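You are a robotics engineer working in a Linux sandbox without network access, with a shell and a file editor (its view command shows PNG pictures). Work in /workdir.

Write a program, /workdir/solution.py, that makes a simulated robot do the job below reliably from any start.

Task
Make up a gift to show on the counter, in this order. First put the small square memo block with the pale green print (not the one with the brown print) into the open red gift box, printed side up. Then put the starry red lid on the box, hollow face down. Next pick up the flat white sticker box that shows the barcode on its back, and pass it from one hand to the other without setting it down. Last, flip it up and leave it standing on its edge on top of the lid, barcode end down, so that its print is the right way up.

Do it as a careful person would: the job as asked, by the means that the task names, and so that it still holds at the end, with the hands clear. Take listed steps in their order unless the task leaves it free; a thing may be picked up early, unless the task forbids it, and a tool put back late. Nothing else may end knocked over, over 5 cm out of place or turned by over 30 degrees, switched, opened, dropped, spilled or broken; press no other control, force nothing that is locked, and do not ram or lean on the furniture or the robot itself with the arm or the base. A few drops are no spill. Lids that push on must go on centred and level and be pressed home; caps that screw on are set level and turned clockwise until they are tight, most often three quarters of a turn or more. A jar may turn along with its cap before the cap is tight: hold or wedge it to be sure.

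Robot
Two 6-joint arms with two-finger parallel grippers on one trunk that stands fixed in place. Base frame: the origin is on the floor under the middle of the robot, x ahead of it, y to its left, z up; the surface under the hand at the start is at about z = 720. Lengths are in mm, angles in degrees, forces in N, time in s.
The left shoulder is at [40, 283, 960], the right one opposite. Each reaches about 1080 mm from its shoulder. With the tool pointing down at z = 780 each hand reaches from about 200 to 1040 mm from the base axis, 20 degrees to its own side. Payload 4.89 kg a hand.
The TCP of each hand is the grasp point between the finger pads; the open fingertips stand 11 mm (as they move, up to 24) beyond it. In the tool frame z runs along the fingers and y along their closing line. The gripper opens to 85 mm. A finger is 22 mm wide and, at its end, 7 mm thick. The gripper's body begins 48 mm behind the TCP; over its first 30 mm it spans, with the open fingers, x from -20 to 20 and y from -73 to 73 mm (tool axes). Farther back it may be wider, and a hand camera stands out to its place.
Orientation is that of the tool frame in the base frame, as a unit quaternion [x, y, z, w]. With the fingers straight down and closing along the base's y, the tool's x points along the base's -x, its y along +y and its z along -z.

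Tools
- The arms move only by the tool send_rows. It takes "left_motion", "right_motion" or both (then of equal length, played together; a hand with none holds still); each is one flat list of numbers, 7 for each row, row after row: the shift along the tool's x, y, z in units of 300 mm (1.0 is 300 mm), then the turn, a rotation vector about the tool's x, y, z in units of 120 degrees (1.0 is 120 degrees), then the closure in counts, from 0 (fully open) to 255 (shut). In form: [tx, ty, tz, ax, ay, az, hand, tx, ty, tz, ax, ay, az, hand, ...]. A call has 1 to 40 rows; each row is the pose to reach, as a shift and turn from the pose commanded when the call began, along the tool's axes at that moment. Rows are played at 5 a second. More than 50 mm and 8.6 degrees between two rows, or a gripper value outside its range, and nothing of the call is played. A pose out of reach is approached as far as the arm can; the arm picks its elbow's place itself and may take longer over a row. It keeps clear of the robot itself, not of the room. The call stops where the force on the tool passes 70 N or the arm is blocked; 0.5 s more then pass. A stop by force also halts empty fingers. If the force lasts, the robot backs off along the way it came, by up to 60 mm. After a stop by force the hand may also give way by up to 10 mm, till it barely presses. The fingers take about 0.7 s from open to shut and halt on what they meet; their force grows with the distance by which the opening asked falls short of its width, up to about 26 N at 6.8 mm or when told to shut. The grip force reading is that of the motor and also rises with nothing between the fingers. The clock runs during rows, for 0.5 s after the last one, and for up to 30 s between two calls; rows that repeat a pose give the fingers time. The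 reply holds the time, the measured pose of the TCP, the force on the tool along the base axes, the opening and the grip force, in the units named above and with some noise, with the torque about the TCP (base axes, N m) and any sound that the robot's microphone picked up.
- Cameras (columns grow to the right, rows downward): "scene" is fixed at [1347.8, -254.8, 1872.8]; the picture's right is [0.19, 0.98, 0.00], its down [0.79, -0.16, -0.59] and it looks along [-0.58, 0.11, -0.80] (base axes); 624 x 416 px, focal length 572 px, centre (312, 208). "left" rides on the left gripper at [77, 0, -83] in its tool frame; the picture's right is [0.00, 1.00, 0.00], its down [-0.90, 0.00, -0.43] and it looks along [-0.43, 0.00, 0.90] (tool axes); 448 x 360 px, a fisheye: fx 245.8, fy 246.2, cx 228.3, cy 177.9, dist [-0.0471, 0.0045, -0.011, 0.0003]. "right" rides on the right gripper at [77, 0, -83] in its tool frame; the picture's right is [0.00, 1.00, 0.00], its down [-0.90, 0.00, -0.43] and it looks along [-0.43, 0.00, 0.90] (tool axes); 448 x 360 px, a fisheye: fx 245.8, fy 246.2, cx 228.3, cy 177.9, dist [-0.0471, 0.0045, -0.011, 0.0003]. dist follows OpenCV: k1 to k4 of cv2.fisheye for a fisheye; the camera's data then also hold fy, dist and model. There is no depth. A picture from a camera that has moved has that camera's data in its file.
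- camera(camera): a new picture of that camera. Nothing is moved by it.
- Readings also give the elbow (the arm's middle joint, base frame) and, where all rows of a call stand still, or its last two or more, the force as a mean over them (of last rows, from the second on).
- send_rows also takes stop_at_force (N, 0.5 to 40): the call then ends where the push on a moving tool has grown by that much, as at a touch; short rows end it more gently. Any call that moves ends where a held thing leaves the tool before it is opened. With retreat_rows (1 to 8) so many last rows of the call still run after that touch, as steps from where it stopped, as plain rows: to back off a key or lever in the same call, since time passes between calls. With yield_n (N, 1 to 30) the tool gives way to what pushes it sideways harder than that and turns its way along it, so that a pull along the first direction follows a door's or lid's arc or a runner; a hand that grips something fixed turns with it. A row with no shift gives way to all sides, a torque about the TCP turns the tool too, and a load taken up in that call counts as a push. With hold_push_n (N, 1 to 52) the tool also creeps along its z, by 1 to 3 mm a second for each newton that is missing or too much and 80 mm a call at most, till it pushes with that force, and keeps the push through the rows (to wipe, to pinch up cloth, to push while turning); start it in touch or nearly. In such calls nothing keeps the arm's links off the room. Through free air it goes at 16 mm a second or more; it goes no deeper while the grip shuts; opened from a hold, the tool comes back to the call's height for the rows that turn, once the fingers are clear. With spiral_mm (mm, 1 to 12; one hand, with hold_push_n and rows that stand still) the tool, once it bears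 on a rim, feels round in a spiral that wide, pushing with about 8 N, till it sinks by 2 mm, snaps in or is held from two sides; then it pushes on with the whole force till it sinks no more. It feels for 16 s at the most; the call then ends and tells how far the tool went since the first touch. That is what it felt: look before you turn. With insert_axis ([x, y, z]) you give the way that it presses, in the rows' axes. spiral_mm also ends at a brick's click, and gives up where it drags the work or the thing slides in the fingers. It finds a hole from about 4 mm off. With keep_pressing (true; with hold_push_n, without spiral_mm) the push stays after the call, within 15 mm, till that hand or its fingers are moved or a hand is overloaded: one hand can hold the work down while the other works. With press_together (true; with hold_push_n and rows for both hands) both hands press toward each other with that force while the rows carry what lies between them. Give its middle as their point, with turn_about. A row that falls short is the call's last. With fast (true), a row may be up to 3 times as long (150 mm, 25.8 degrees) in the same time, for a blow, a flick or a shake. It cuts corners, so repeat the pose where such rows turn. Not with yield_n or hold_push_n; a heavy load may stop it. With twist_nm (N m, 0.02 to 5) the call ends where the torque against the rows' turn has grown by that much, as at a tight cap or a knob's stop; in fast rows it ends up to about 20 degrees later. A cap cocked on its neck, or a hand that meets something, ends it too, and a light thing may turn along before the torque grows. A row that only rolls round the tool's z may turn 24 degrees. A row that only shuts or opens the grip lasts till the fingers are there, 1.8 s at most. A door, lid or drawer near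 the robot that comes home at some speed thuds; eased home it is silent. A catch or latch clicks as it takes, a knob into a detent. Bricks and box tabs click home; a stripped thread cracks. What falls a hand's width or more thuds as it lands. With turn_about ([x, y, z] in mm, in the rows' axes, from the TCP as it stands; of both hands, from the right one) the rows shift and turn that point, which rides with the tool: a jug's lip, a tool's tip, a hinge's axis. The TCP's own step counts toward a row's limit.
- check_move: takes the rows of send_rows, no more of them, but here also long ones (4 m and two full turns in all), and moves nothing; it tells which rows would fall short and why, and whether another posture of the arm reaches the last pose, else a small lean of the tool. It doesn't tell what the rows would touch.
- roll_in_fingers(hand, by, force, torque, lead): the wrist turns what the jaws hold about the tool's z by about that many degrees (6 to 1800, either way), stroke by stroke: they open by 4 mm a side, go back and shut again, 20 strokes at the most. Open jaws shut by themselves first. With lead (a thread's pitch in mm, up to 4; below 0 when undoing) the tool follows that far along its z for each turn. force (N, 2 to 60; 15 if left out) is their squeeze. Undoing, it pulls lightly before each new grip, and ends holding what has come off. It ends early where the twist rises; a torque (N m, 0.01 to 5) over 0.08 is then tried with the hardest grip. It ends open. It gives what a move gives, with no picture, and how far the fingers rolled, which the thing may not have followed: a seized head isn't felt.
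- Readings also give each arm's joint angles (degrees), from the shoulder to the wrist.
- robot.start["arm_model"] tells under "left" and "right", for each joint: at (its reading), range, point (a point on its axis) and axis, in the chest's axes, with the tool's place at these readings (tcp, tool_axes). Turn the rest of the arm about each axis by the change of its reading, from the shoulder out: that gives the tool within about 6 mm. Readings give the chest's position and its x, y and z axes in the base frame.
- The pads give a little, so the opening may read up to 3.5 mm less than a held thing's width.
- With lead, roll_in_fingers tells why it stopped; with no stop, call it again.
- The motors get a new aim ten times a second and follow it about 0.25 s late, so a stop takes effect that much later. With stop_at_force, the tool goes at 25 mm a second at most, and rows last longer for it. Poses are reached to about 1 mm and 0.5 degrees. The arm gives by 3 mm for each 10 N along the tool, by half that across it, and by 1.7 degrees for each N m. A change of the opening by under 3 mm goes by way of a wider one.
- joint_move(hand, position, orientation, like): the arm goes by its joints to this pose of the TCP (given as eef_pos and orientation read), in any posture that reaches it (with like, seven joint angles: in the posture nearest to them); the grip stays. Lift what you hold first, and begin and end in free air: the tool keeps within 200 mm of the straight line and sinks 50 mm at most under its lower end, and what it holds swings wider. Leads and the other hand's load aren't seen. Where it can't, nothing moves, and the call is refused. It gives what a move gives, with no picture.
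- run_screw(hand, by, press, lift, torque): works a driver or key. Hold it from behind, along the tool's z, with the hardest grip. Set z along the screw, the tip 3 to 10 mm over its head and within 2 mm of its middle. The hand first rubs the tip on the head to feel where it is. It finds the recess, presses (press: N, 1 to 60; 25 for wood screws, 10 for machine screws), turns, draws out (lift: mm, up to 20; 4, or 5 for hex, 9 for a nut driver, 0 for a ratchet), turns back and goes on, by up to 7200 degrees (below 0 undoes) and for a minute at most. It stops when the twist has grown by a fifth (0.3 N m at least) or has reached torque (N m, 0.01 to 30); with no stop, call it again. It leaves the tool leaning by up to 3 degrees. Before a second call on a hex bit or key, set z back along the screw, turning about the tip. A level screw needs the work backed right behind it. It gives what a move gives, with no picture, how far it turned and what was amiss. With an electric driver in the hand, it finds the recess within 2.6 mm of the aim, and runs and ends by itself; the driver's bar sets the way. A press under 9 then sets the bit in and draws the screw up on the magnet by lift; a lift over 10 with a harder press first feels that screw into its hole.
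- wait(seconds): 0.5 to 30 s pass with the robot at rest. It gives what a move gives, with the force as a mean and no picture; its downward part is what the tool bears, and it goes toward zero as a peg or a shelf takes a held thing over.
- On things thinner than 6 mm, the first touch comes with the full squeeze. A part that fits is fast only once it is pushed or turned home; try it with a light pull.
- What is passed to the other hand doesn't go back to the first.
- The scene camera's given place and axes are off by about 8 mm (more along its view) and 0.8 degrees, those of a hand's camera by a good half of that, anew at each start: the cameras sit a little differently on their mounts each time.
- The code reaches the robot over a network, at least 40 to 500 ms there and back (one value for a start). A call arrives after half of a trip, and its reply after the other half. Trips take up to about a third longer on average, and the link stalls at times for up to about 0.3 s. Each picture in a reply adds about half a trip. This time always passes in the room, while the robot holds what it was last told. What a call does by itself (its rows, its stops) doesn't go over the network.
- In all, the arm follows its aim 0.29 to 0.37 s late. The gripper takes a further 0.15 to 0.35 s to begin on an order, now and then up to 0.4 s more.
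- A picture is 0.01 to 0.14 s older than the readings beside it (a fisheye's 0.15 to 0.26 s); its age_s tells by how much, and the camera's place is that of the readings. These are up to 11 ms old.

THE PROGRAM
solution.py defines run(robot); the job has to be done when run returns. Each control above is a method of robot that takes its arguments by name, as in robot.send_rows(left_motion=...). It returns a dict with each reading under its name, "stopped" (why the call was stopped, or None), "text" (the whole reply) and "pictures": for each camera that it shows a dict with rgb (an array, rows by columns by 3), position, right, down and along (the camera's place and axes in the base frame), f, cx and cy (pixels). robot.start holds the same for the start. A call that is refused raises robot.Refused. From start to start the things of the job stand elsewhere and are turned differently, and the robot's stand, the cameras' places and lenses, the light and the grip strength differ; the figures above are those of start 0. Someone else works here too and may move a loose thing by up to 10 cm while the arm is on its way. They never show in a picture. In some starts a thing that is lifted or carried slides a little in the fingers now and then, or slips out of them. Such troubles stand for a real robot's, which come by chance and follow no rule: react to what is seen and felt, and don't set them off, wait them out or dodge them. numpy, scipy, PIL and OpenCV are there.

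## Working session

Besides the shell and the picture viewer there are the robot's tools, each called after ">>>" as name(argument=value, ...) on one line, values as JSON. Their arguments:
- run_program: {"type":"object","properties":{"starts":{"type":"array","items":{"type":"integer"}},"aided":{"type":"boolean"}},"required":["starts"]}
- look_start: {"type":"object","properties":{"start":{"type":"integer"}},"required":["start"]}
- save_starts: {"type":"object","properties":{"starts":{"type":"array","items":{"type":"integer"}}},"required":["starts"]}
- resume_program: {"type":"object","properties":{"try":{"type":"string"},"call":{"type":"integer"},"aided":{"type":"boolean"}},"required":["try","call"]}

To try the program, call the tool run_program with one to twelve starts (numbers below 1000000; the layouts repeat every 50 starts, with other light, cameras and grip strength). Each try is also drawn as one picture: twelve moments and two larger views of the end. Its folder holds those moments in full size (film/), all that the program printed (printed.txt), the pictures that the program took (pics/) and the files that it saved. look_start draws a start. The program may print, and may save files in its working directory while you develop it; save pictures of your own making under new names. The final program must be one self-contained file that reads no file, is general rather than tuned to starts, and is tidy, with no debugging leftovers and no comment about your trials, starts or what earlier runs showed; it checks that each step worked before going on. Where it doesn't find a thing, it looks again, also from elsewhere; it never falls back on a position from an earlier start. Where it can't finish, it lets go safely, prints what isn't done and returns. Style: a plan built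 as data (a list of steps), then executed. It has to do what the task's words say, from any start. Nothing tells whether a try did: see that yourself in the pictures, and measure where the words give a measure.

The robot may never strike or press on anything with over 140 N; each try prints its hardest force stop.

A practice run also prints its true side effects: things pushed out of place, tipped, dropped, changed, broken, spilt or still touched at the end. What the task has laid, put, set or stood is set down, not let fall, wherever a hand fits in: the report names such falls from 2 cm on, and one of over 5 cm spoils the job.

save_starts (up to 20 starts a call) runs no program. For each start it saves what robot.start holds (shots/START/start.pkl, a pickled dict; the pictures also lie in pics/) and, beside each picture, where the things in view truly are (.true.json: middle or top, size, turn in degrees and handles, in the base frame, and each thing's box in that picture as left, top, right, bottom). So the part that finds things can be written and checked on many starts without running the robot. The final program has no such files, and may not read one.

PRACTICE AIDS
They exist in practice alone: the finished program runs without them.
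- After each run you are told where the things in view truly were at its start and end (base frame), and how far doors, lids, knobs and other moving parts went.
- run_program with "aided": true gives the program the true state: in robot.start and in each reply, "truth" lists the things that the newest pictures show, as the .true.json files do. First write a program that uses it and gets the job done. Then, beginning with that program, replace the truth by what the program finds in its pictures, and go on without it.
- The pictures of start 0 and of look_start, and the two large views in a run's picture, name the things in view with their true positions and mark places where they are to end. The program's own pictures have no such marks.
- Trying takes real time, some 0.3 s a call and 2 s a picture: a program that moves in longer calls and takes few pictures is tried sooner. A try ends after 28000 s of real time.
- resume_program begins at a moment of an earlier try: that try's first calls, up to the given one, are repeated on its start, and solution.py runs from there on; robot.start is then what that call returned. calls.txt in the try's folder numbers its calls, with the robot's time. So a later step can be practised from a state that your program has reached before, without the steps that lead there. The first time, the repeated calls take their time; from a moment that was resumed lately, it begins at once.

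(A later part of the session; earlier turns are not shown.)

```bash
cd /workdir; cat src/p3_scene.py src/p4_arms.py src/p5_work.py
```

```text
# The dark marks on the green memo block's front and on its back.
FLOWERS = [(29, 36, 5, 12, 1.2), (46, 52, 6, 12, 0.8), (50, 56, 26, 32, 0.9), (4, 56, 46, 52, 0.45),
           (19, 42, 54, 59, 0.7), (2, 18, 10, 16, 0.3)]
BARCODE = [(28, 55, 4, 13, 1.0), (4, 20, 5, 11, 0.9), (13, 46, 55, 58, 0.4), (4, 55, 24, 47, 0.12)]


def against_paper(face):
    return face / np.maximum(cv2.morphologyEx(face, cv2.MORPH_CLOSE, np.ones((25, 25), np.uint8)), 1)


def starriness(views, name, T):
    """The share of a lid's top that small bright spots take."""
    spots = [cv2.morphologyEx(face[..., 1], cv2.MORPH_TOPHAT, np.ones((21, 21), np.uint8)) > 35
             for face in faces_of(views, name, T, margin=14)]
    return max([0.0] + [mask.mean() for mask in spots])


def memo_ink(views, T):
    """For each good picture of a memo block's face, its tones against the paper."""
    inks = []
    for face in faces_of(views, MEMO, T):
        paper = np.median(face, axis=(0, 1))
        if 0.5 < paleness(paper) < 1.3:
            face[spread_by(redness(face) > 0.25, 9)] = paper
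            inks.append(against_paper(face))
    return inks


def likeness(inks, marks):
    """How well the print agrees with dark marks (top, bottom, left, right, weight), whichever way it is turned."""
    model = np.zeros(inks[0].shape[:2], np.float32)
    for top, bottom, left, right, weight in marks:
        model[top:bottom, left:right] = weight
    model, ink = (cv2.GaussianBlur(image, (0, 0), 2) for image in (model, 1 - np.mean(inks, axis=0)[..., 1]))
    return max(cv2.matchTemplate(np.rot90(ink, k).copy(), model, cv2.TM_CCOEFF_NORMED).item() for k in range(4))


def barcode_ahead(views, T):
    """Above zero if the sticker box's barcode lies toward T's x, below if the other way."""
    ahead = behind = 0.0
    for face in faces_of(views, STICKER, T):
        ink = 1 - against_paper(face[..., 1])
        ahead, behind = ahead + ink[107:127, 63:103].mean(), behind + ink[::-1, ::-1][107:127, 63:103].mean()
    return (ahead - behind) / (ahead + behind + 0.04)


def panel_ahead(views, T):
    """As barcode_ahead for the sticker box's gaudy front, told by the side of its red panel; else zero."""
    for face in faces_of(views, STICKER, T)[:1]:
        tones = redness(cv2.GaussianBlur(face, (0, 0), 2.5))
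        if (tones - cv2.GaussianBlur(tones, (0, 0), 9)).std() > 0.032:
            return 4 * (tones[28:-28, -35:].mean() - tones[28:-28, :35].mean())
    return 0.0


def memo_facing(views, side, behind):
    """Which way the green memo block lies, going by the face on `side`: its front or its back."""
    inks = memo_ink(views, side)
    if not inks:
        return None
    front, back = likeness(inks, FLOWERS), likeness(inks, BARCODE)
    if back > max(front, 0.62):
        return behind
    pixels = [ink.reshape(-1, 3) for ink in inks]
    r, g, _ = np.mean([tones[np.argsort(tones[:, :2].sum(axis=1))[:40]] for tones in pixels], axis=(0, 1))
    greenish = g < 0.96 and r - g < 0.07 * (1.01 - g)
    return side if greenish and front > max(back + 0.05, 0.4) else None


def sticker_facing(views, side, behind):
    """Which way the sticker box lies, going by the face on `side`."""
    for facing, ahead in ((behind, panel_ahead(views, side)), (side, barcode_ahead(views, side))):
        if abs(ahead) > 0.15:
            return facing @ pose(axes=turn(Z, 180 * (ahead < 0)))
    return None


def as_printed(views, name, T):
    """T turned to agree with the thing's print, or None if the print is not that thing's."""
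    if name in RED:
        return T if name == BOX or starriness(views, name, T) > 0.07 else None
    facing = memo_facing if name == MEMO else sticker_facing
    upper, lower = sorted([T, T @ pose(axes=OVERTURNED)], key=lambda side: -side[2, 2])
    found = facing(views, upper, lower)
    return facing(views, lower, upper) if found is None else found


def counter_edge(views):
    """The counter's near edge: its x on the base's y = 0 line and its slope."""
    grid = plan_grid((380, 760, -450, 350), COUNTER, 2.0)
    bright, seen = plan_view(views, grid, lambda v: np.log(v.rgb[..., 0] + 20))
    step = np.clip(bright[4:] - bright[:-4], -0.3, 0.3) * seen[4:] * seen[:-4]
    ys = grid[0, :, 1]
    best = (-np.inf, 0.0, 0.0)
    for slope in np.tan(np.radians(np.arange(-12, 12.1, 0.5))):
        rows = np.arange(len(step))[:, None] + slope * ys / 2
        lines = ndimage.map_coordinates(step, [rows, np.indices(rows.shape)[1]], order=1).mean(axis=1)
        lines = ndimage.gaussian_filter1d(lines, 1.0)
        best = max(best, (lines.max(), grid[lines.argmax() + 2, 0, 0], slope))
    if best[0] < 0.08:
        raise Trouble("the counter's edge is not seen")
    return pose([best[1], 0, COUNTER], turn(Z, -np.degrees(np.arctan(best[2]))))


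# ------------------------------------------------------------------------- the clutter


def open_ground(view, things, edge):
    """For each pixel, the height down to which its ray is known to be free."""
    r, g, b = np.moveaxis(view.rgb, -1, 0)
    wooden = (r > 0.9 * g) & (b < 0.96 * g) & (g > 40) & (view.redness < 0.12) & (view.clear > 0)
    shade = 125 * np.log(cv2.GaussianBlur(view.rgb, (0, 0), 0.8) + 30)
    slopes = [np.int16(cv2.Sobel(shade, -1, *order)) for order in ((1, 0), (0, 1))]
    smooth = wooden & ~spread_by(cv2.Canny(*slopes, 20, 50, L2gradient=True), 3)
    patches, count = ndimage.label(ndimage.binary_opening(smooth, np.ones((3, 3))))
    cells = view.read(patches.astype(np.float32), np.round(view.project(plan_grid(AREA, COUNTER, 8.0))))
    areas = np.bincount(cells.astype(int).ravel(), minlength=count + 1) * 8.0**2
    bare = spread_by((areas > 180.0**2)[patches] & (patches > 0), 5)

    floor = np.zeros(np.add(bare.shape, 2), bool)
    pixels = np.round(view.project(carried(edge, plan_grid((-500, 10, -900, 900), 0, 3.0)))).astype(int)
    floor[tuple(np.clip(pixels[..., ::-1] + 1, 0, np.add(bare.shape, 1)).T)] = True
    bare |= spread_by(floor[1:-1, 1:-1], 5) & wooden

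    ground = np.where(bare, COUNTER, np.inf).astype(np.float32)
    for name, T in things.items():
        rim = carried(T, 1.06 * LATTICE * SIZE[name])
        inside = view.hull(rim) * view.clear > 0
        ground[inside] = np.minimum(ground[inside], rim[:, 2].max())
    return cv2.morphologyEx(ground, cv2.MORPH_OPEN, np.ones((5, 5), np.uint8))


class Clutter:
    """Whatever else stands on the counter: the space through which no picture sees it bare."""

    EXTENT = (440.0, 1200.0, -780.0, 780.0)
    VOXEL = 7.0
    HEIGHT = 290.0
    OVERHANG = 0.2

    def __init__(self, views, things, edge):
        grounds = [open_ground(view, things, edge) for view in views]

        def free_rays(grid):
            return sum(cv2.remap(ground, np.float32(view.project(grid)), None, cv2.INTER_NEAREST,
                                 borderValue=np.inf) <= grid[..., 2] for view, ground in zip(views, grounds))

        base = plan_grid(self.EXTENT, COUNTER + 10, self.VOXEL)
        rays = sum(view.read(view.clear, view.project(base)) for view in views)
        feet = (free_rays(base) <= 0.25 * rays) & (carried(inverse(edge), base)[..., 0] > 0)
        for name, T in things.items():
            feet &= (np.abs(carried(inverse(T), base)[..., :2]) > SIZE[name][:2] / 2 + 8).any(axis=-1)
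        feet = ndimage.binary_opening(feet, np.ones((3, 3)))
        aside = ndimage.distance_transform_edt(~feet) * self.VOXEL
        layers = [feet] + [(free_rays(base + Z * rise) == 0) & (aside <= self.OVERHANG * rise)
                           for rise in np.arange(self.VOXEL, self.HEIGHT, self.VOXEL)]
        full = np.stack(layers + [np.zeros_like(feet)] * 12, axis=-1)
        labels, _ = ndimage.label(full)
        full &= np.isin(labels, labels[..., 0])
        self.origin = base[0, 0]
        self.field = self.VOXEL * np.float32(np.where(
            full, 0.5 - ndimage.distance_transform_edt(full), ndimage.distance_transform_edt(~full) - 0.5))

    def distance(self, points):
        index = (points - self.origin) / self.VOXEL
        inside = np.clip(index, 0, np.array(self.field.shape) - 1)
        distance = ndimage.map_coordinates(self.field, np.moveaxis(inside, -1, 0), order=1)
        return np.where(distance > 0, np.hypot(distance, self.VOXEL * np.linalg.norm(index - inside, axis=-1)), distance)


# ------------------------------------------------------------------------------ motion

CAMERAS = (*HANDS, "scene")
MOST_ROWS = 40
FINE = np.linspace(0, 1, 600)


def paced(paths, mm, degrees):
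    """Rows along finely sampled paths, at most `mm` and `degrees` apart, easing in and out."""
    strides = []
    for path in paths.values():
        turns = Rotation.from_matrix(np.swapaxes(path[:-1, :3, :3], 1, 2) @ path[1:, :3, :3]).magnitude()
        strides += [np.linalg.norm(np.diff(place(path), axis=0), axis=1) / mm, np.degrees(turns) / degrees]
    progress = np.concatenate([[0], np.cumsum(np.max(strides, axis=0) + 1e-9)])
    rows = np.arange(1, int(progress[-1]) + 4)
    reached = np.cumsum(np.minimum(np.minimum(rows, rows[::-1]), 3))
    picks = np.searchsorted(progress, progress[-1] * reached / reached[-1]).clip(0, len(progress) - 1)
    return {hand: path[picks] for hand, path in paths.items()}


class Arms:
    """The robot's arms and cameras, driven in the base frame.

    The pictures of a camera in `distrusted` count as showing nothing.
    """

    def __init__(self, robot):
        self.robot, self.reading = robot, robot.start
        self.asked = dict.fromkeys(HANDS, JAW)
        self.mounts = {camera: np.zeros(6) for camera in CAMERAS}
        self.distrusted = set()

    def tool(self, hand):
        axes = Rotation.from_quat(self.reading[f"{hand}_orientation"]).as_matrix()
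        return pose(self.reading[f"{hand}_eef_pos"], axes)

    def opening(self, hand):
        return float(np.clip(self.reading[f"{hand}_gripper_width"], 0, JAW))

    def force(self, hand):
        return np.array(self.reading.get(f"{hand}_mean force", self.reading[f"{hand}_contact_force"]))

    def wrench(self, about):
        """The force on both tools together, and its moment (N mm) about a point."""
        self.reading = self.robot.wait(seconds=0.6)
        moments = [1000 * np.array(self.reading[f"{hand}_moment"])
                   + np.cross(place(self.tool(hand)) - about, self.force(hand)) for hand in HANDS]
        return np.concatenate([sum(self.force(hand) for hand in HANDS), sum(moments)])

    def balls(self, hand):
        return body_balls(hand, joints(hand, self.tool(hand)), self.opening(hand))

    def rows(self, hand, base, path):
        steps = inverse(base) @ path
        turns = Rotation.from_matrix(steps[:, :3, :3]).as_rotvec(degrees=True)
        for before, vector in zip(turns, turns[1:]):
            if before @ vector < -90**2:
                vector -= 360 * unit(vector)
        closure = np.full(len(path), round(3 * (JAW - self.asked[hand])))
        return {f"{hand}_motion": np.column_stack([place(steps) / 300, turns / 120, closure]).ravel().tolist()}

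    def can_follow(self, hand, path):
        """Whether the robot itself expects to keep clear of its body all along the path."""
        picks = np.linspace(0, len(path) - 1, min(len(path), MOST_ROWS)).round().astype(int)
        try:
            return "would meet" not in self.robot.check_move(**self.rows(hand, self.tool(hand), path[picks]))["text"]
        except self.robot.Refused:
            return False

    def play(self, paths, **options):
        """Plays rows of tool poses. Tells whether they ended at the touch that was asked for."""
        bases = {hand: self.tool(hand) for hand in paths}
        for first in range(0, len(next(iter(paths.values()))), MOST_ROWS):
            motions = {}
            for hand, path in paths.items():
                part = path[first:first + MOST_ROWS]
                motions.update(self.rows(hand, bases[hand], part))
                bases[hand] = part[-1]
            self.reading = self.robot.send_rows(**motions, **options)
            reason = self.reading["stopped"]
            if reason and "stop_at_force" in options and "as was asked" in reason:
                return True
            if reason:
                raise (Slip if "left the tool" in reason else Trouble)(reason)
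        return False

    def move(self, goals, mm=40.0, degrees=7.5, **options):
        """Moves in straight lines, `mm` a row at most."""
        paths = {hand: between(self.tool(hand), goal, FINE) for hand, goal in goals.items()}
        return self.play(paced(paths, mm, degrees), **options)

    def follow(self, hand, route, strides, **options):
        """Moves along the poses of a route, at each of them by its stride a row."""
        shares = np.linspace(0, 1, 20)
        path = np.concatenate([between(A, B, shares) for A, B in zip(route, route[1:])])
        mm = np.repeat(strides[1:], len(shares))[1:]
        return self.play(paced({hand: path}, mm, np.minimum(mm / 4, 7.5)), **options)

    def move_off(self, goals, mm):
        """Moves empty hands off something that they touch."""
        try:
            self.move(goals, mm)
        except Slip:
            self.move(goals, mm)

    def stay(self, hands, rows, **options):
        self.play({hand: np.repeat(self.tool(hand)[None], rows, axis=0) for hand in hands}, **options)

    def grip(self, hand, opening):
        self.asked[hand] = opening
        self.stay([hand], 1)

    def look(self, cameras, cover=()):
        """New pictures; `cover` is what else but the arms may be in the way."""
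        self.reading = self.robot.wait(seconds=0.5)
        cover = np.concatenate([self.balls(hand) for hand in HANDS] + list(cover))
        views = [View(camera, self.robot.camera(camera=camera)["pictures"][camera], self.mounts, cover)
                 for camera in cameras]
        for view in views:
            view.clear *= view.camera not in self.distrusted
        return views


# ---------------------------------------------------------------------------- planning

NEVER = 100.0
SHUN = 3.0
ARM_WOBBLE = 6.0
EDGE_DOUBT = 4.0
OWN_ARM_GAP = np.array([0.0, 0.0, 0.0, 18.0])
TRUNK = [(pose([10, 0, 770]), [320, 1080, 70]), (pose([0, 0, 370]), [160, 160, 740]), (pose([-110, 0, 1100]), [70, 70, 600])]
# How far a route may first draw the tool back and lift it, and likewise at its end.
STAGES = [(0, 0), (0, 80), (0, 180), (0, 300), (90, 0), (90, 170)]
PARKED = {hand: pose(MIRROR[hand] * [420, 470, 1080], DOWN) for hand in HANDS}
# Where the left hand looks from (x, y, z, turn, lean); the right hand mirrors it.
SURVEY = [
    (560, 230, 1130, 0, 15), (780, 480, 1140, 0, 10), (800, 160, 1100, 0, 10),
    (740, 170, 1100, 80, 0), (720, 330, 1120, -70, 10), (790, 200, 1070, -150, 0),
]


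def strain_of(room):
    """Zero where there is room enough (one or more), rising steeply to NEVER where there is none."""
    return (1 / np.clip(room, 1 / 11, 1) - 1) ** 2 + np.clip(1 - 11 * room, 0, 40)


def folding(balls):
    """How near a gripper is to its own arm."""
    return strain_of(room_between(balls[..., GRIPPER, :] + OWN_ARM_GAP, balls[..., LONG_LINKS, :]))


class Scene:
    """Where everything is, and how tight a place or a posture would be.

    `shunned` holds the tool poses at which a hand has met trouble during the present step.
    """

    def __init__(self, things, edge, clutter):
        self.things, self.edge, self.clutter = things, edge, clutter
        self.shunned = {hand: [] for hand in HANDS}

    def crowding(self, balls, without=(), wary=0.0):
        """How near the balls are to the room; `wary` widens the gap that they should keep."""
        centres, radii = balls[..., :3], balls[..., 3]
        blocks = (nudged(self.edge, [500 - EDGE_DOUBT, 0, -500, 0, 0, 0]), [1000, 3000, 1000]), *TRUNK
        distances = [distance_to_block(centres, *block) for block in blocks]
        distances += [distance_to_thing(centres, name, T) - ARM_WOBBLE * (radii > 30)
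                      for name, T in self.things.items() if name not in without]
        room = ((np.min(distances, axis=0) - radii) / (1 + radii / 2 + wary)).min(axis=-1)
        gap = (self.clutter.distance(centres) - radii).min(axis=-1) - wary / 2
        return strain_of(room) + 3 * np.maximum(1 - gap / 24, 0) ** 2

    def misgiving(self, hand, T):
        """How near tool poses are to the arm's limits, and to where it has met trouble."""
        return strain_of(joint_room(joints(hand, T)) / 12) + sum(
            SHUN * np.exp(-np.sum(((T - spot) / [0.4, 0.4, 0.4, 70]) ** 2, axis=(-1, -2))) for spot in self.shunned[hand])

    def strain(self, hand, T, opening, without=(), beside=None, wary=0.0):
        """How near tool poses bring the arm to its limits, itself, the room and the balls `beside` it."""
        strain = self.misgiving(hand, T)
        able = strain < NEVER
        balls = body_balls(hand, joints(hand, T[able]), np.broadcast_to(opening, able.shape)[able])
        strain[able] += folding(balls) + self.crowding(balls, without, wary)
        if beside is not None:
            strain[able] += strain_of(room_between(balls, beside, wary))
        return strain

    def snugness(self, name, T):
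        """The crowding of a thing itself, a little above these poses."""
        return self.crowding(moved_balls(shifted(T, 8 * Z), thing_balls(name)), [name])


def path_by_joints(hand, A, B, shares):
    start, end = joints(hand, A), joints(hand, B)
    return arm_frames(hand, start + np.multiply.outer(shares, end - start))[0]


def routes(hand, start, goal):
    """Routes that keep within the joints' ranges: the effort that each takes, and its poses."""
    def stages(T):
        return [shifted(backed(T, back), up * Z) for back, up in STAGES]

    found, shares = [], np.linspace(0, 1, 80)
    for first, last, via, by_joints in product(stages(start), stages(goal), (0, 1), (0, 1)):
        ways = [first, *[PARKED[hand]] * via, last]
        legs = [path_by_joints(hand, A, B, shares) if by_joints else between(A, B, shares) for A, B in zip(ways, ways[1:])]
        route = np.concatenate([between(start, first, shares), *legs, between(last, goal, shares)])
        q = joints(hand, route)
        swings = np.abs(np.diff(q, axis=0)).max(axis=1)
        if swings.max() < 10 and joint_room(q).min() > min(joint_room(q[[0, -1]]).min(), 3) - 1:
            found.append((swings.sum() / 400, by_joints, route))
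    return found


def is_vacant(name, T, others):
    """Whether the thing could be at T without being sunk into the counter or into another thing."""
    core = carried(T, LATTICE * (SIZE[name] - 12))
    return core[:, 2].min() > COUNTER and not any(
        distance_to_thing(core, other, at).min() < 0 or {name, other} <= {*RED} and apart(T, at)[0] < 50
        for other, at in others.items())


def stands_by_box(name, fit, others):
    """Whether this is the memo block on edge in the box or beside it, where the walls may hide its print."""
    return (name == MEMO and BOX in others and fit.support > 0.6 and abs(fit.pose[2, 2]) < 0.7
            and distance_to_block(place(fit.pose), others[BOX], SIZE[BOX]) < 50)


def search(views, name, beds, others, strict=True):
    """The thing's pose on one of the beds, or None; a find that is right side up goes before others."""
    guesses = sorted((guess for bed in beds for guess in rough_places(views, name, bed)), key=lambda pair: -pair[0])
    guesses = [T for _, T in guesses if is_vacant(name, T, others)][:5 + len(beds) // 2]
    finds = []
    for fit in sorted((fit_thing(views, name, T, freedom(T)) for T in guesses), key=lambda fit: -fit.support):
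        hidden = stands_by_box(name, fit, others)
        if (fit.sure or hidden or not strict) and is_vacant(name, fit.pose, others):
            T = as_printed(views, name, fit.pose)
            if T is not None or hidden:
                finds.append(fit.pose if T is None else T)
    return max(finds, key=lambda T: T[2, 2] > 0.9, default=None)


def make_out(views):
    """Finds the things, and calibrates the hands' cameras on them."""
    for strict, names in ((False, (LID, BOX, STICKER)), (True, (LID, BOX, STICKER, MEMO))):
        things = {}
        for name in names:
            T = search(views, name, [OPEN_COUNTER], things, strict)
            if T is not None:
                things[name] = T
            elif strict:
                raise Trouble(f"the {name} is not found")
        if things:
            calibrate(views, things, HANDS, (3, 2) if strict else (9, 5, 3, 2))
    return things
```

```bash
cd /workdir; cat src/p6_moves.py
```

```text
# ------------------------------------------------------------------------------- holds

FINGER_WIDTH, FINGER_THICKNESS = 22.0, 7.0
PALM = np.array([(x, 0, -48.0) for x in (-20, 0, 20)])
RISE, HOVER = 75.0, 110.0
LID_GAP = 8.0
MEMO_SPAN, MEMO_RELEASE = 74.0, 79.0
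PINCH_OPENING, PINCH_APPROACH = 44.0, 65.0
WALL_OPENING = 28.0
OVER_EDGE = 21.0


@dataclass
class Holds:
    """Ways to hold a thing: for each hand in it, tool poses in the thing's frame and openings.

    `faults` is what speaks against each way, wherever the thing is. A hand arrives `approach`
    behind its grip.
    """

    name: str
    grips: dict
    openings: dict
    faults: np.ndarray
    approach: float

    @classmethod
    def of(cls, name, ways, faults=0.0, approach=0.0):
        """From a list of {hand: (grip, opening)}."""
        grips, openings = ({hand: np.array([way[hand][i] for way in ways]) for hand in ways[0]} for i in (0, 1))
        return cls(name, grips, openings, np.zeros(len(ways)) + faults, approach)

    def __getitem__(self, which):
        grips, openings = ({hand: part[hand][which] for hand in part} for part in (self.grips, self.openings))
        return replace(self, grips=grips, openings=openings, faults=self.faults[which])

    def way(self, index):
        return {hand: (self.grips[hand][index], self.openings[hand][index]) for hand in self.grips}

    def strain(self, scene, poses):
        """The strain of each hold (rows) with the thing at each of the poses (columns)."""
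        tools = {hand: poses @ grips[:, None] for hand, grips in self.grips.items()}
        strain = sum(scene.strain(hand, T, self.openings[hand][:, None], [self.name]) for hand, T in tools.items())
        if len(tools) == 2:
            rows, columns = np.nonzero(strain < NEVER)
            both = [body_balls(hand, joints(hand, T[rows, columns]), self.openings[hand][rows])
                    for hand, T in tools.items()]
            strain[rows, columns] += strain_of(room_between(*both))
        return strain + self.faults[:, None]

    def lifting_strain(self, scene, poses):
        """The worst strain at the poses, above them and on the approach."""
        stages = [self.backed(hand, self.approach).strain(scene, poses) for hand in self.grips if self.approach]
        return np.max([*stages, self.strain(scene, poses), self.strain(scene, shifted(poses, RISE * Z))], axis=0)

    def twist(self, starts, ends):
        """For each hold, start and end: NEVER if two hands could not keep their hold on the way."""
        twist = np.zeros((len(self.faults), len(starts), len(ends)))
        for hand, grips in self.grips.items() if len(self.grips) == 2 else ():
            first, last = (joints(hand, poses @ grips[:, None]) for poses in (starts, ends))
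            twist += NEVER * (np.abs(first[:, :, None] - last[:, None]).max(axis=-1) > 150)
        return twist

    def backed(self, hand, distance):
        return replace(self, grips={**self.grips, hand: backed(self.grips[hand], distance)})


def tip_corners(axes, opening):
    """The fingertips' outer corners, from the TCP."""
    return np.array([(x * FINGER_WIDTH / 2, y * (opening / 2 + FINGER_THICKNESS), fingertip(opening))
                     for x, y in product((-1, 1), repeat=2)]) @ axes.T


def memo_holds(hand):
    """Grips on two sides of the memo block, at its middle or its edge, the tool leaning about the line of closing."""
    ways, faults = [], []
    for side, lean, short in product(range(0, 360, 90), range(-180, 180, 12), (8, 30)):
        axes, slant = turn(Z, side) @ turn(Y, lean) @ DOWN, abs(wrapped(lean, 180))
        inward = np.sign(axes[2, 2])
        depth = SIZE[MEMO][2] / 2 - 4 - (inward * tip_corners(axes, SIZE[MEMO][0])[:, 2]).max()
        if short == 8 or slant > 45:
            ways.append({hand: (pose(-short * axes[:, 2] * [1, 1, 0] + inward * depth * Z, axes), MEMO_SPAN)})
            faults.append((slant / 100) ** 2 + (short - 8) / 40)
    return Holds.of(MEMO, ways, faults, HOVER)


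def top_holds(name, T, hand):
    """Both fingertips set on the middle of the upper face of a thing at T."""
    opening, ways = min(60.0, SIZE[name][1] - 30), []
    face = pose(axes=UPRIGHT if T[2, 2] > 0 else OVERTURNED)
    for side, lean in product(range(0, 360, 15), (0, -15, 15, -30, 30)):
        axes = turn(Z, side) @ turn(Y, lean) @ DOWN
        tips = tip_corners(axes, opening)
        touch = tips[tips[:, 2] < tips[:, 2].min() + 0.5].mean(axis=0)
        ways.append({hand: (face @ pose(Z * SIZE[name][2] / 2 - touch, axes), opening)})
    return Holds.of(name, ways, approach=HOVER)


def wall_holds(hand):
    """Pinches on the open box's walls, from above."""
    ways = []
    for side, flip, lean in product(range(0, 360, 90), (90, -90), (0, -20, 20)):
        out = turn(Z, side) @ X
        position = out * (np.abs(out) @ SIZE[BOX] - WALL) / 2 + Z * (SIZE[BOX][2] / 2 + 4)
        ways.append({hand: (pose(position, turn(Z, side + flip) @ turn(Y, lean) @ DOWN), WALL_OPENING)})
    return Holds.of(BOX, ways, approach=HOVER)


def lid_grip(side, lean, tilt, roll, opening):
    """Fingertips just off the middle of a wall, the tool leaning outward and tilting along it."""
    axes = turn(X, tilt) @ turn(Y, lean) @ turn(Z, roll) @ DOWN
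    tips = tip_corners(axes, opening)
    touch = tips[tips[:, 0] < tips[:, 0].min() + 0.5].mean(axis=0)
    wall = np.abs(turn(Z, side) @ X) @ SIZE[LID] / 2
    height = max(3 - SIZE[LID][2] / 2 - tips[:, 2].min(), -touch[2])
    return pose(axes=turn(Z, side)) @ pose([wall + LID_GAP - touch[0], -touch[1], height], axes), opening


def lid_holds():
    """One hand bears on a wall with open fingers, the other opposite it with open or shut ones."""
    broad = [(lean, 0, 0, JAW) for lean in (26, 18, 34)]
    narrow = [(14, tilt, roll, 0.0) for tilt in (-15, 15, -30, 30, -45, 45) for roll in (-90, 90)]
    ways, faults = [], []
    for left, right in (*product(broad, broad), *product(broad, narrow), *product(narrow, broad)):
        for side in range(0, 360, 90):
            ways.append({"left": lid_grip(side, *left), "right": lid_grip(side + 180, *right)})
            faults.append(0.4 * (left in narrow or right in narrow) + 0.02 * (left != right))
    return Holds.of(LID, ways, faults)


def sticker_holds(hand):
    """Pinches round the sticker box's rim, the tool lying in its plane."""
    ways, slants = [], (0, 15, 30, 38, 45, 52, 59)
    for side, along, slant, flip in product(range(0, 360, 90), range(-42, 43, 21), np.union1d(slants, np.negative(slants)), (-1, 1)):
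        out = turn(Z, side) @ X
        z = turn(Z, slant) @ -out
        position = out * (np.abs(out) @ SIZE[STICKER] / 2 - (15 if side % 180 == 0 else 9)) + along * np.cross(Z, out)
        grip = tool_pose(position, flip * np.cross(Z, z), z)
        if distance_to_block(carried(grip, PALM), pose(), SIZE[STICKER]).min() > 4:
            ways.append({hand: (grip, PINCH_OPENING)})
    return Holds.of(STICKER, ways, approach=PINCH_APPROACH)


# ------------------------------------------------------------------------------ places


def free_spots(scene, name, rests=(UPRIGHT,)):
    """Poses spread over the open counter where the thing could be set down."""
    count = 120 + 40 * len(rests)
    shares = np.outer(np.arange(1, 6 * count), [0.8191725, 0.6710436, 0.5497005]) % 1
    rests = np.resize(rests, (len(shares), 3, 3))
    positions = shares * [260, 700, 0] + [SIZE[name][0] * 0.6 + 15, -420, 0] + np.outer(
        np.abs(rests[:, 2]) @ SIZE[name] / 2, Z)
    spots = scene.edge @ pose(positions, turn(Z, 360 * shares[:, 2]) @ rests)
    padded = moved_balls(shifted(spots, 25 * Z), thing_balls(name) + [0, 0, 0, 8])
    return spots[scene.crowding(padded, [name]) < 0.3][:count]


def spots_at_edge(scene):
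    """Poses of the sticker box in which it stands out over the counter's edge."""
    return np.array([scene.edge @ pose([OVER_EDGE, aside, SIZE[STICKER][2] / 2], turn(Z, yaw) @ rest)
                     for aside, yaw, rest in product(range(-400, 401, 50), range(0, 360, 30), RESTS[:2])])


def places_in_box(scene):
    """Poses of the memo block on the box's floor."""
    floor = FLOOR + SIZE[MEMO][2] / 2 - SIZE[BOX][2] / 2
    return np.array([scene.things[BOX] @ pose([0, aside, floor], turn(Z, side + skew))
                     for aside, skew, side in product((0, -7, 7), (0, -10, 10), range(0, 360, 90))])


LID_ON_BOX = pose([0, 0, (SIZE[BOX][2] - SIZE[LID][2]) / 2 + WALL])


def seats_on(box):
    return box @ LID_ON_BOX @ pose(axes=turn(Z, np.array([0, 180])))


def stands_on_lid(scene):
    """Poses of the sticker box on its barcode end on the lid, and how far across the lid each is."""
    yaws = np.arange(0, 360, 15)
    poses = scene.things[GIFT] @ pose([0, 0, (SIZE[GIFT][2] + SIZE[STICKER][0]) / 2], turn(Z, yaws) @ turn(Y, 90))
    return poses, 1.5 * np.cos(np.radians(yaws)) ** 8


def well_inside(scene, name, poses):
    return carried(inverse(scene.edge), place(poses))[:, 0] > SIZE[name][0] / 2


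def ring(radii):
    return np.array([turn(Z, angle) @ X * radius for radius, angle in product(radii, range(0, 360, 30))])


def slid(scene, name, offsets):
    """The thing's poses after sliding by these offsets, and how tight the way there is."""
    T = scene.things[name]
    sweep = shifted(T, np.multiply.outer(np.linspace(0.1, 1, 10), offsets))
    return sweep[-1], np.maximum(scene.snugness(name, sweep).max(axis=0) - scene.snugness(name, T), 0)


# -------------------------------------------------------------- choosing the next move

AGAIN = 3.0
TOO_TIGHT = 40.0
# Fingertips that lean have too little grip to draw the sticker box along.
LEAN_FAULT = {STICKER: 150}


@dataclass
class Move:
    """Take a thing with one of the holds and bring it to the target."""

    strain: float
    kind: str
    holds: Holds
    index: int
    target: np.ndarray


def best_moves(table, kind, holds, targets, count=1):
    cells = zip(*np.unravel_index(np.argsort(table, axis=None, kind="stable")[:count], table.shape))
    return [Move(table[row, column], kind, holds, row, targets[column]) for row, column in cells]


def slides(scene, name, targets, faults):
    """For each hand, the best way to draw the thing over the counter to one of the targets."""
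    start, moves = scene.things[name], []
    order = np.argsort(faults)[:8]
    targets, faults = targets[order], faults[order]
    for hand in HANDS:
        holds = top_holds(name, start, hand)
        tools = start @ holds.grips[hand]
        askew = 2 * (tools[:, :3, 1] @ unit(place(targets) - place(start)).T) ** 2
        leaning = LEAN_FAULT.get(name, 2) * (1 - np.abs(holds.grips[hand][:, 2:3, 2]))
        table = holds.lifting_strain(scene, start[None]) + holds.lifting_strain(scene, targets) + askew + leaning + faults
        moves += best_moves(table, "slide", holds, targets)
    return moves


def slides_off(scene, name):
    """Ways to draw a thing that lies on another, or sideways one that leans, onto the open counter."""
    T, offsets = scene.things[name], ring((80, 120, 160))
    if abs(T[2, 2]) < 0.25:
        return []
    flat = shifted(on_counter(name, T), offsets)
    uphill = -np.sign(T[2, 2]) * unit(offsets) @ T[:3, 2]
    faults = scene.snugness(name, flat) / 10 + NEVER * ~well_inside(scene, name, flat) + 200 * uphill * (uphill + 0.15)
    return slides(scene, name, shifted(T, offsets), faults + np.linalg.norm(offsets, axis=1) / 150 + AGAIN)


def ways_to(scene, holds, goals, faults=0.0):
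    """Moves toward the goals: straight there, to a spot to change hold at, or a slide first."""
    name, start = holds.name, scene.things[holds.name]
    firsts = holds.lifting_strain(scene, start[None])
    ends = holds.lifting_strain(scene, goals) + faults
    moves = best_moves(firsts + ends + holds.twist(start[None], goals)[:, 0], "put", holds, goals, 12)
    if moves[0].strain < AGAIN / 2:
        return moves
    takers, finishers = (np.argsort(strains.min(axis=1), kind="stable")[:24] for strains in (firsts, ends))

    def onward(some, poses):
        """The least strain of taking the thing from each of the poses to a goal."""
        lifts = holds[some].lifting_strain(scene, poses)
        return (lifts[:, :, None] + ends[some, None] + holds[some].twist(poses, goals)).min(axis=(0, 2))

    spots = free_spots(scene, name, RESTS if name == MEMO and start[2, 2] < 0.9 else [UPRIGHT])
    rest = np.minimum(onward(finishers, spots), ends.min() + AGAIN * (5 - spots[:, 2, 2]))
    detour = sum(np.linalg.norm(place(spots) - place(T), axis=-1) for T in (start, goals[0])) / 500
    table = firsts[takers] + holds[takers].lifting_strain(scene, spots) + holds[takers].twist(start[None], spots)[:, 0]
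    moves += best_moves(table + rest + detour + AGAIN, "shift", holds[takers], spots, 12)
    if not lies_on_counter(name, start):
        last_resort = AGAIN * (4 if start[2, 2] > 0.7 else 8)
        return moves + [replace(move, strain=move.strain + last_resort) for move in slides_off(scene, name)]

    offsets = np.vstack([ring((40, 80, 130)), (place(goals[0]) - place(start)) * [1, 1, 0]])
    targets, tight = slid(scene, name, offsets)
    rest = np.minimum(onward(finishers, targets),
                      holds.lifting_strain(scene, targets).min(axis=0) + ends.min() + AGAIN + 1)
    faults = rest + tight + NEVER * ~well_inside(scene, name, targets) + np.linalg.norm(offsets, axis=1) / 300
    return moves + slides(scene, name, targets, faults + AGAIN + 5 * AGAIN * (start[2, 2] < 0))


def box_nudges(scene, holds):
    """For each hand, the best small shift of the box to where the lid's holds have more room."""
    box, moves = scene.things[BOX], []
    targets = np.array([shifted(box @ pose(axes=turn(Z, twist)), turn(Z, angle) @ X * 38)
                        for angle, twist in product(range(0, 360, 45), (-20, 0, 20))])
    lid = scene.things[LID][None]
    takes = holds.lifting_strain(scene, lid)
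    faults = []
    for target in targets:
        after = Scene({**scene.things, BOX: target}, scene.edge, scene.clutter)
        balls = moved_balls(shifted(target, -15 * Z), thing_balls(LID))
        firsts = np.minimum(takes + holds.twist(lid, seats_on(target))[:, 0], takes.min() + AGAIN + 1)
        faults.append((firsts + holds.lifting_strain(after, seats_on(target))).min() + scene.crowding(balls, [BOX]))
    faults = faults + NEVER * ~well_inside(scene, BOX, targets) + AGAIN / 2
    for hand in HANDS:
        walls = wall_holds(hand)
        table = walls.lifting_strain(scene, box[None]) + walls.lifting_strain(scene, targets) + faults
        moves += best_moves(table, "nudge", walls, targets)
    return moves


def easiest(moves, what):
    move = min(moves, key=lambda move: move.strain, default=None)
    if move is None or move.strain > TOO_TIGHT:
        raise Trouble(f"no way to {what}")
    return move
```

```bash
cd /workdir; cat src/p7_worker.py
```

```text
# -------------------------------------------------------------------------- the worker

WARY = 28.0
TIGHTEST_ROUTE = 40.0
LAST_STRETCH = 9
DRAG_FOLLOW = 0.95
# A thing's width between the fingers, and the opening asked for; the sticker box dents easily.
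GRIP = {MEMO: (70.0, 58.0), STICKER: (18.0, 14.4)}


class Worker:
    """Keeps track of the things and brings the hands to them.

    `loads` gives, for each hand that holds something, its name and its pose in the tool's frame.
    `lost` names the things that have to be sought before the work goes on.
    """

    def __init__(self, robot):
        self.arms = Arms(robot)
        self.scene = None
        self.loads = {}
        self.lost = set()
        self.surveys = 0
        self.memo_laid = False
        self.box_nudged = False
        self.lid_home = False
        self.receiver = None

    # What the hands hold.

    def holder(self, name):
        return next((hand for hand, (held, _) in self.loads.items() if held == name), None)

    def load_pose(self, hand):
        return self.arms.tool(hand) @ self.loads[hand][1]

    def tool_for(self, hand, T):
        """The tool's pose that has the hand's load at T."""
        return T @ inverse(self.loads[hand][1])

    def load_balls(self, hand, tools):
        name, seat = self.loads[hand]
        return moved_balls(tools @ seat, thing_balls(name))

    def obstacle(self, hand):
        """The balls of an arm and of what it holds."""
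        loads = [self.load_balls(hand, self.arms.tool(hand))] if hand in self.loads else []
        return np.concatenate([self.arms.balls(hand), *loads])

    def take(self, hand, name, T):
        self.loads[hand] = name, inverse(self.arms.tool(hand)) @ T
        self.scene.things.pop(name, None)

    def leave(self, hand):
        name = self.loads[hand][0]
        self.scene.things[name] = self.load_pose(hand)
        del self.loads[hand]

    def hold_on(self, name):
        """The present hold on a thing."""
        return Holds.of(name, [{hand: (inverse(seat), self.arms.opening(hand))
                                for hand, (held, seat) in self.loads.items() if held == name}])

    def across(self, lid):
        """The lid's axis that runs from the right hand to the left."""
        span = (place(self.arms.tool("left")) - place(self.arms.tool("right"))) @ lid[:3, :3]
        return lid[:3, :3] @ np.round(unit(span * [1, 1, 0]))

    def squeezing(self):
        """Whether the lid is still between the hands."""
        left, right = (self.load_pose(hand) for hand in HANDS)
        push = (self.arms.force("left") - self.arms.force("right")) / 2
        return abs((place(left) - place(right)) @ self.across(left)) < 4 and push @ self.across(left) > 4

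    def gripping(self, hand, name):
        if name == LID:
            return self.squeezing()
        width, asked = GRIP[name]
        return asked + 1.2 < self.arms.opening(hand) < width + 3.5

    def check_grip(self, hand):
        name = self.loads[hand][0]
        if not self.gripping(hand, name):
            raise Trouble(f"the {name} is not in the {hand} hand")

    def grasp(self, hand, name, T):
        self.arms.grip(hand, GRIP[name][1])
        self.arms.stay([hand], 2)
        if not self.gripping(hand, name):
            raise Trouble(f"the {hand} hand missed the {name}")
        self.take(hand, name, T)

    # Moving.

    def tightness(self, hand, route, opening):
        """The strain on each part of the arm and its load (columns) at each pose of a route (rows)."""
        balls = body_balls(hand, joints(hand, route), np.full(len(route), opening))
        own = [self.scene.misgiving(hand, route), folding(balls)]
        if hand in self.loads:
            load = self.load_balls(hand, route)
            own.append(strain_of(room_between(load, balls[:, LONG_LINKS])))
            balls = np.concatenate([balls, load], axis=1)
        parts, beside = balls[:, :, None], self.obstacle(OTHER[hand])
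        return np.column_stack([*own, self.scene.crowding(parts, wary=WARY) + strain_of(room_between(parts, beside, WARY))])

    def freest_routes(self, hand, goal, opening):
        """Yields routes to the goal, the best first, each with its tightness and its worst part.

        What is tight at either end anyway is not held against the stretch next to that end.
        """
        def effort(swing, by_joints, route):
            if hand not in self.loads:
                return swing
            middles = carried(inverse(self.scene.edge), place(route @ self.loads[hand][1]))
            return swing + by_joints + 2 * (middles[:, 0].min() < 5) + middles[:, 2].max() / 100

        waiting = [(effort(*option), option[-1], None) for option in routes(hand, self.arms.tool(hand), goal)]
        while waiting:
            cost, route, rating = waiting.pop(np.argmin([option[0] for option in waiting]))
            if rating:
                yield route, *rating
                continue
            route = np.concatenate([route[:1], paced({hand: route}, 18, 4)[hand]])
            strain = self.tightness(hand, route, opening)
            near = np.arange(len(route))[:, None] <= LAST_STRETCH
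            excess = np.maximum(strain - np.maximum(strain[0] * near, strain[-1] * near[::-1]), 0).max(axis=1)
            if excess.max() < TIGHTEST_ROUTE:
                waiting.append((cost + 2 * excess.max() + 3 * excess.mean(), route, (strain.max(axis=1), excess.max())))

    def travel(self, hand, goal, opening=None):
        """Takes the hand to the goal by the freest of several routes, slowly where it is tight."""
        arms, options = self.arms, self.freest_routes(hand, goal, max(self.arms.opening(hand), opening or 0))
        choice = next((option for option in islice(options, 8) if arms.can_follow(hand, option[0])), None)
        if choice is None:
            self.scene.shunned[hand].append(goal)
            raise Trouble(f"no free way for the {hand} hand")
        route, tightness, worst = choice
        LOG("route", hand, worst, len(route), tightness.max())
        strides = np.clip(42 / (1 + 1.5 * np.sqrt(ndimage.maximum_filter1d(tightness, 5))), 6, 25 if hand in self.loads else 42)
        guard = {"stop_at_force": 8} if worst > TIGHTEST_ROUTE / 5 else {}
        if opening is not None:
            arms.asked[hand] = opening
        # Rows count from where a call begins, so a tight end gets a call of its own.
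        apart_end = len(route) > 2 * LAST_STRETCH and tightness[-LAST_STRETCH:].max() > 0.1
        for part in (slice(1 - LAST_STRETCH), slice(-LAST_STRETCH, None)) if apart_end else (slice(None),):
            if arms.follow(hand, route[part], strides[part], **guard):
                raise Trouble(f"the {hand} arm met something on its way")
        distance, angle = apart(arms.tool(hand), goal)
        if distance > 12 or angle > 3:
            raise Trouble(f"the {hand} hand fell short")
        if hand in self.loads:
            self.check_grip(hand)

    def is_parked(self, hand):
        return max(apart(self.arms.tool(hand), PARKED[hand])) < 15

    def park(self, *hands):
        for hand in hands:
            if not self.is_parked(hand):
                self.travel(hand, PARKED[hand], JAW)

    def feel_way(self, goals):
        """A slow straight move that should meet nothing; at a touch it goes back."""
        starts = {hand: self.arms.tool(hand) for hand in goals}
        if self.arms.move(goals, 5.0, 2.0, stop_at_force=5):
            self.arms.move_off(starts, 15)
            raise Trouble("a hand met something on its way")

    def touch_down(self, hand, goal, early):
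        """Goes down until the hand or its load bears, at most `early` above the goal."""
        arms, start = self.arms, self.arms.tool(hand)
        touched = (arms.move({hand: shifted(goal, 7 * Z)}, 5.0, 2.0, stop_at_force=4)
                   or arms.move({hand: shifted(goal, -9 * Z)}, 1.5, 1.0, stop_at_force=3))
        if not touched or place(arms.tool(hand))[2] > place(goal)[2] + early:
            arms.move({hand: start}, 15)
            raise Trouble(f"the {hand} hand found no footing where it was expected")

    def withdraw(self, hand, distance=70.0):
        """Draws an empty hand out of where it is, along its fingers or upward."""
        arms, start = self.arms, self.arms.tool(hand)
        ways = [unit(a * Z - b * start[:3, 2]) * distance for a, b in ((0, 1), (1, 1), (1, 0))]
        paths = np.array([shifted(start, np.outer(np.linspace(0.1, 1, 10), way)) for way in ways])
        strains = self.scene.strain(hand, paths, arms.opening(hand), beside=self.obstacle(OTHER[hand]))
        arms.move_off({hand: paths[strains.sum(axis=1).argmin(), -1]}, 12)

    # Looking.

    def look(self, cameras):
        return self.arms.look(cameras, [self.load_balls(hand, self.arms.tool(hand)) for hand in self.loads])

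    def survey_views(self):
        """The hands' pictures from high up, from other places at each call, and the clearest overview."""
        arms, views, overviews = self.arms, [], []
        offset = turn(Z, 130 * self.surveys) @ [35, 0, 20] * min(self.surveys, 1)
        self.surveys += 1
        arms.asked = dict.fromkeys(HANDS, JAW)
        arms.move({hand: pose([*place(arms.tool(hand))[:2], 1100], arms.tool(hand)[:3, :3]) for hand in HANDS})
        stations = [{hand: pose(m * np.add(position, offset), turn(Z, m[1] * yaw) @ turn(Y, -lean) @ DOWN)
                     for hand, m in MIRROR.items()} for *position, yaw, lean in SURVEY]
        for goals in [*stations, PARKED]:
            paths = {hand: path_by_joints(hand, arms.tool(hand), goals[hand], FINE) for hand in HANDS}
            arms.play(paced(paths, 42, 7.5))
            *close, overview = self.look(["scene"] if goals is PARKED else CAMERAS)
            views += close
            overviews.append(overview)
        grid = plan_grid(AREA, COUNTER, 20.0)
        return views, max(overviews, key=lambda view: view.read(view.clear, view.project(grid)).mean())

    def go_look(self, hand, T, distance=290.0):
        """Brings the hand's camera to where it faces the broad side of a thing at T."""
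        axes = np.array([turn(Z, yaw) @ turn(Y, -lean) @ DOWN
                         for yaw, lean in product(range(0, 360, 20), (-30, -10, 10, 30, 45))])
        sight = axes @ unit(np.array([-0.2, 0, 1]))
        tools = pose(place(T) - distance * sight - axes @ CAMERA, axes)
        beside = self.obstacle(OTHER[hand])
        rays = place(T) - np.linspace(0.2, 1, 12)[:, None] * distance * sight[:, None]
        hidden = room_between(with_radii(rays, 25.0), self.arms.balls(OTHER[hand])) < 0
        swing = np.abs(joints(hand, tools) - joints(hand, self.arms.tool(hand))).max(axis=-1)
        faults = 4 * (1 - np.abs(sight @ T[:3, 2])) + 3 * hidden + swing / 150
        self.travel(hand, tools[np.argmin(self.scene.strain(hand, tools, JAW, beside=beside, wary=WARY) + faults)], JAW)

    def locate(self, name, views, anywhere=False):
        """Updates the thing's pose from these pictures; tells whether they show it."""
        things = self.scene.things
        others = {other: T for other, T in things.items() if other != name and other not in self.lost}
        if name == MEMO and in_box(things[MEMO], things[BOX]):
            views = [view.past_walls(things[BOX]) for view in views]
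        if anywhere:
            T = search(views, name, beds_after_fall(name, others), others)
        elif name not in self.lost and (fit := fit_thing(views, name, things[name], freedom(things[name]))).sure:
            T = fit.pose
        else:
            T = search(views, name, [bed_under(name, things[name])], others)
        if T is None:
            return False
        if name == MEMO and in_box(T, things[BOX]):
            T = shifted(T, (COUNTER + FLOOR - carried(T, LATTICE * SIZE[MEMO])[:, 2].min()) * Z)
        things[name] = T
        self.lost.discard(name)
        return True

    def notice_moves(self, views):
        for name, T in list(self.scene.things.items()):
            if judge(views, name, T).refuted:
                self.locate(name, views)

    def miss(self, name):
        self.lost.add(name)
        raise Trouble(f"the {name} is not where it was")

    def glance(self, name, hands):
        """Looks at a thing again; tells whether it is still about where it was."""
        before, views = self.scene.things[name], self.look([*hands, "scene"])
        seen = self.locate(name, views[:-1])
        self.notice_moves(views)
        if not seen and not self.locate(name, views):
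            self.miss(name)
        distance, angle = apart(before, self.scene.things[name])
        return distance < 8 and angle < 5

    def confirm(self, name, hands):
        """Makes sure from close by that a thing has stayed in its place."""
        if judge(self.look(hands), name, self.scene.things[name]).refuted:
            self.miss(name)

    def find_lost(self):
        """Seeks what is lost, first near where it was, then all over the counter."""
        free = [hand for hand in HANDS if hand not in self.loads]
        for name in list(self.lost):
            views = []
            self.park(*free)
            for hand in free:
                self.go_look(hand, self.scene.things[name], 380)
                views += self.look([hand])
                self.park(hand)
            views += self.look(["scene"])
            self.notice_moves(views)
            if self.locate(name, views):
                continue
            if not self.loads:
                views += self.survey_views()[0]
            if not self.locate(name, views, anywhere=True):
                raise Trouble(f"the {name} is not found")

    def follow_sticker(self, hand):
        """Measures, with the free hand's camera, how the sticker box has slid between the fingers."""
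        pinch = pose(place(inverse(self.loads[hand][1])))
        views = self.arms.look([OTHER[hand], "scene"])
        guesses = self.load_pose(hand) @ pinch @ pose(axes=turn(Z, np.arange(-24, 25, 12))) @ inverse(pinch)
        fit = max((fit_thing(views, STICKER, T, FLAT * 0.4, (12, 6, 3, 2)) for T in guesses),
                  key=lambda fit: fit.support)
        LOG("follow", err(fit.pose, self.load_pose(hand)), fit)
        if not fit.sure and not judge(views[:1], STICKER, fit.pose).sure:
            raise Trouble("the sticker box is not seen in the hand")
        self.take(hand, STICKER, fit.pose)

    # Handling that several steps share.

    def slide(self, move):
        """Draws a thing over the counter with the fingertips pressed on its top."""
        arms, name, things = self.arms, move.holds.name, self.scene.things
        (hand, (grip, opening)), = move.holds.way(move.index).items()
        self.park(OTHER[hand])
        self.travel(hand, backed(things[name] @ grip, HOVER), opening)
        if not self.glance(name, [hand]):
            return
        arms.move({hand: shifted(things[name] @ grip, 25 * Z)}, 20)
        self.touch_down(hand, things[name] @ grip, 8)
        self.confirm(name, [hand])
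        way = (place(move.target) - place(things[name])) * [1, 1, 0]
        arms.move({hand: shifted(arms.tool(hand), way / DRAG_FOLLOW)}, 5, hold_push_n=5)
        things[name] = shifted(things[name], way)
        arms.move_off({hand: shifted(arms.tool(hand), 20 * Z)}, 8)
        arms.move({hand: backed(arms.tool(hand), HOVER - 20)}, 25)
        self.glance(name, [hand])

    def best_place(self, hand, places, faults, opening):
        name, seat = self.loads[hand]
        holds = Holds.of(name, [{hand: (inverse(seat), opening)}])
        table = holds.lifting_strain(self.scene, places) + self.scene.snugness(name, places) + faults
        return best_moves(table, "put", holds, places)[0]

    def let_go(self, hand, opening):
        self.check_grip(hand)
        self.leave(hand)
        self.arms.grip(hand, opening)
        self.withdraw(hand, 95)

    def put_down(self, hand, target):
        """Carries the load to a place on the counter and leaves it there."""
        self.travel(hand, self.tool_for(hand, shifted(target, 50 * Z)))
        self.touch_down(hand, self.tool_for(hand, target), 20)
        name = self.loads[hand][0]
        self.let_go(hand, JAW if name == MEMO else PINCH_OPENING)
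        self.scene.things[name] = target

    def put_aside(self, hand):
        """Sets the load down on the open counter."""
        name = self.loads[hand][0]
        spots, opening = (free_spots(self.scene, name, RESTS), JAW) if name == MEMO else (
            spots_at_edge(self.scene), PINCH_OPENING)
        faults = np.linalg.norm(place(spots) - place(self.load_pose(hand)), axis=-1) / 500 + 1 - spots[:, 2, 2]
        self.put_down(hand, easiest([self.best_place(hand, spots, faults, opening)], f"set the {name} down").target)

    def drop_load(self, hand):
        """Notes that the load has left the hand."""
        name, T = self.loads[hand][0], self.load_pose(hand)
        del self.loads[hand]
        if self.holder(name) is None:
            self.scene.things[name] = on_counter(name, T)
            self.lost.add(name)

    def recover(self):
        """After trouble: notes what has slipped away, and gets empty hands into the open."""
        arms = self.arms
        for hand in [hand for hand, (name, _) in self.loads.items() if not self.gripping(hand, name)]:
            self.drop_load(hand)
        for hand in HANDS:
            if not self.is_parked(hand):
                self.scene.shunned[hand].append(arms.tool(hand))
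            if hand not in self.loads and place(arms.tool(hand))[2] < 1000:
                arms.grip(hand, min(JAW, arms.opening(hand) + 20))
                self.withdraw(hand)
```

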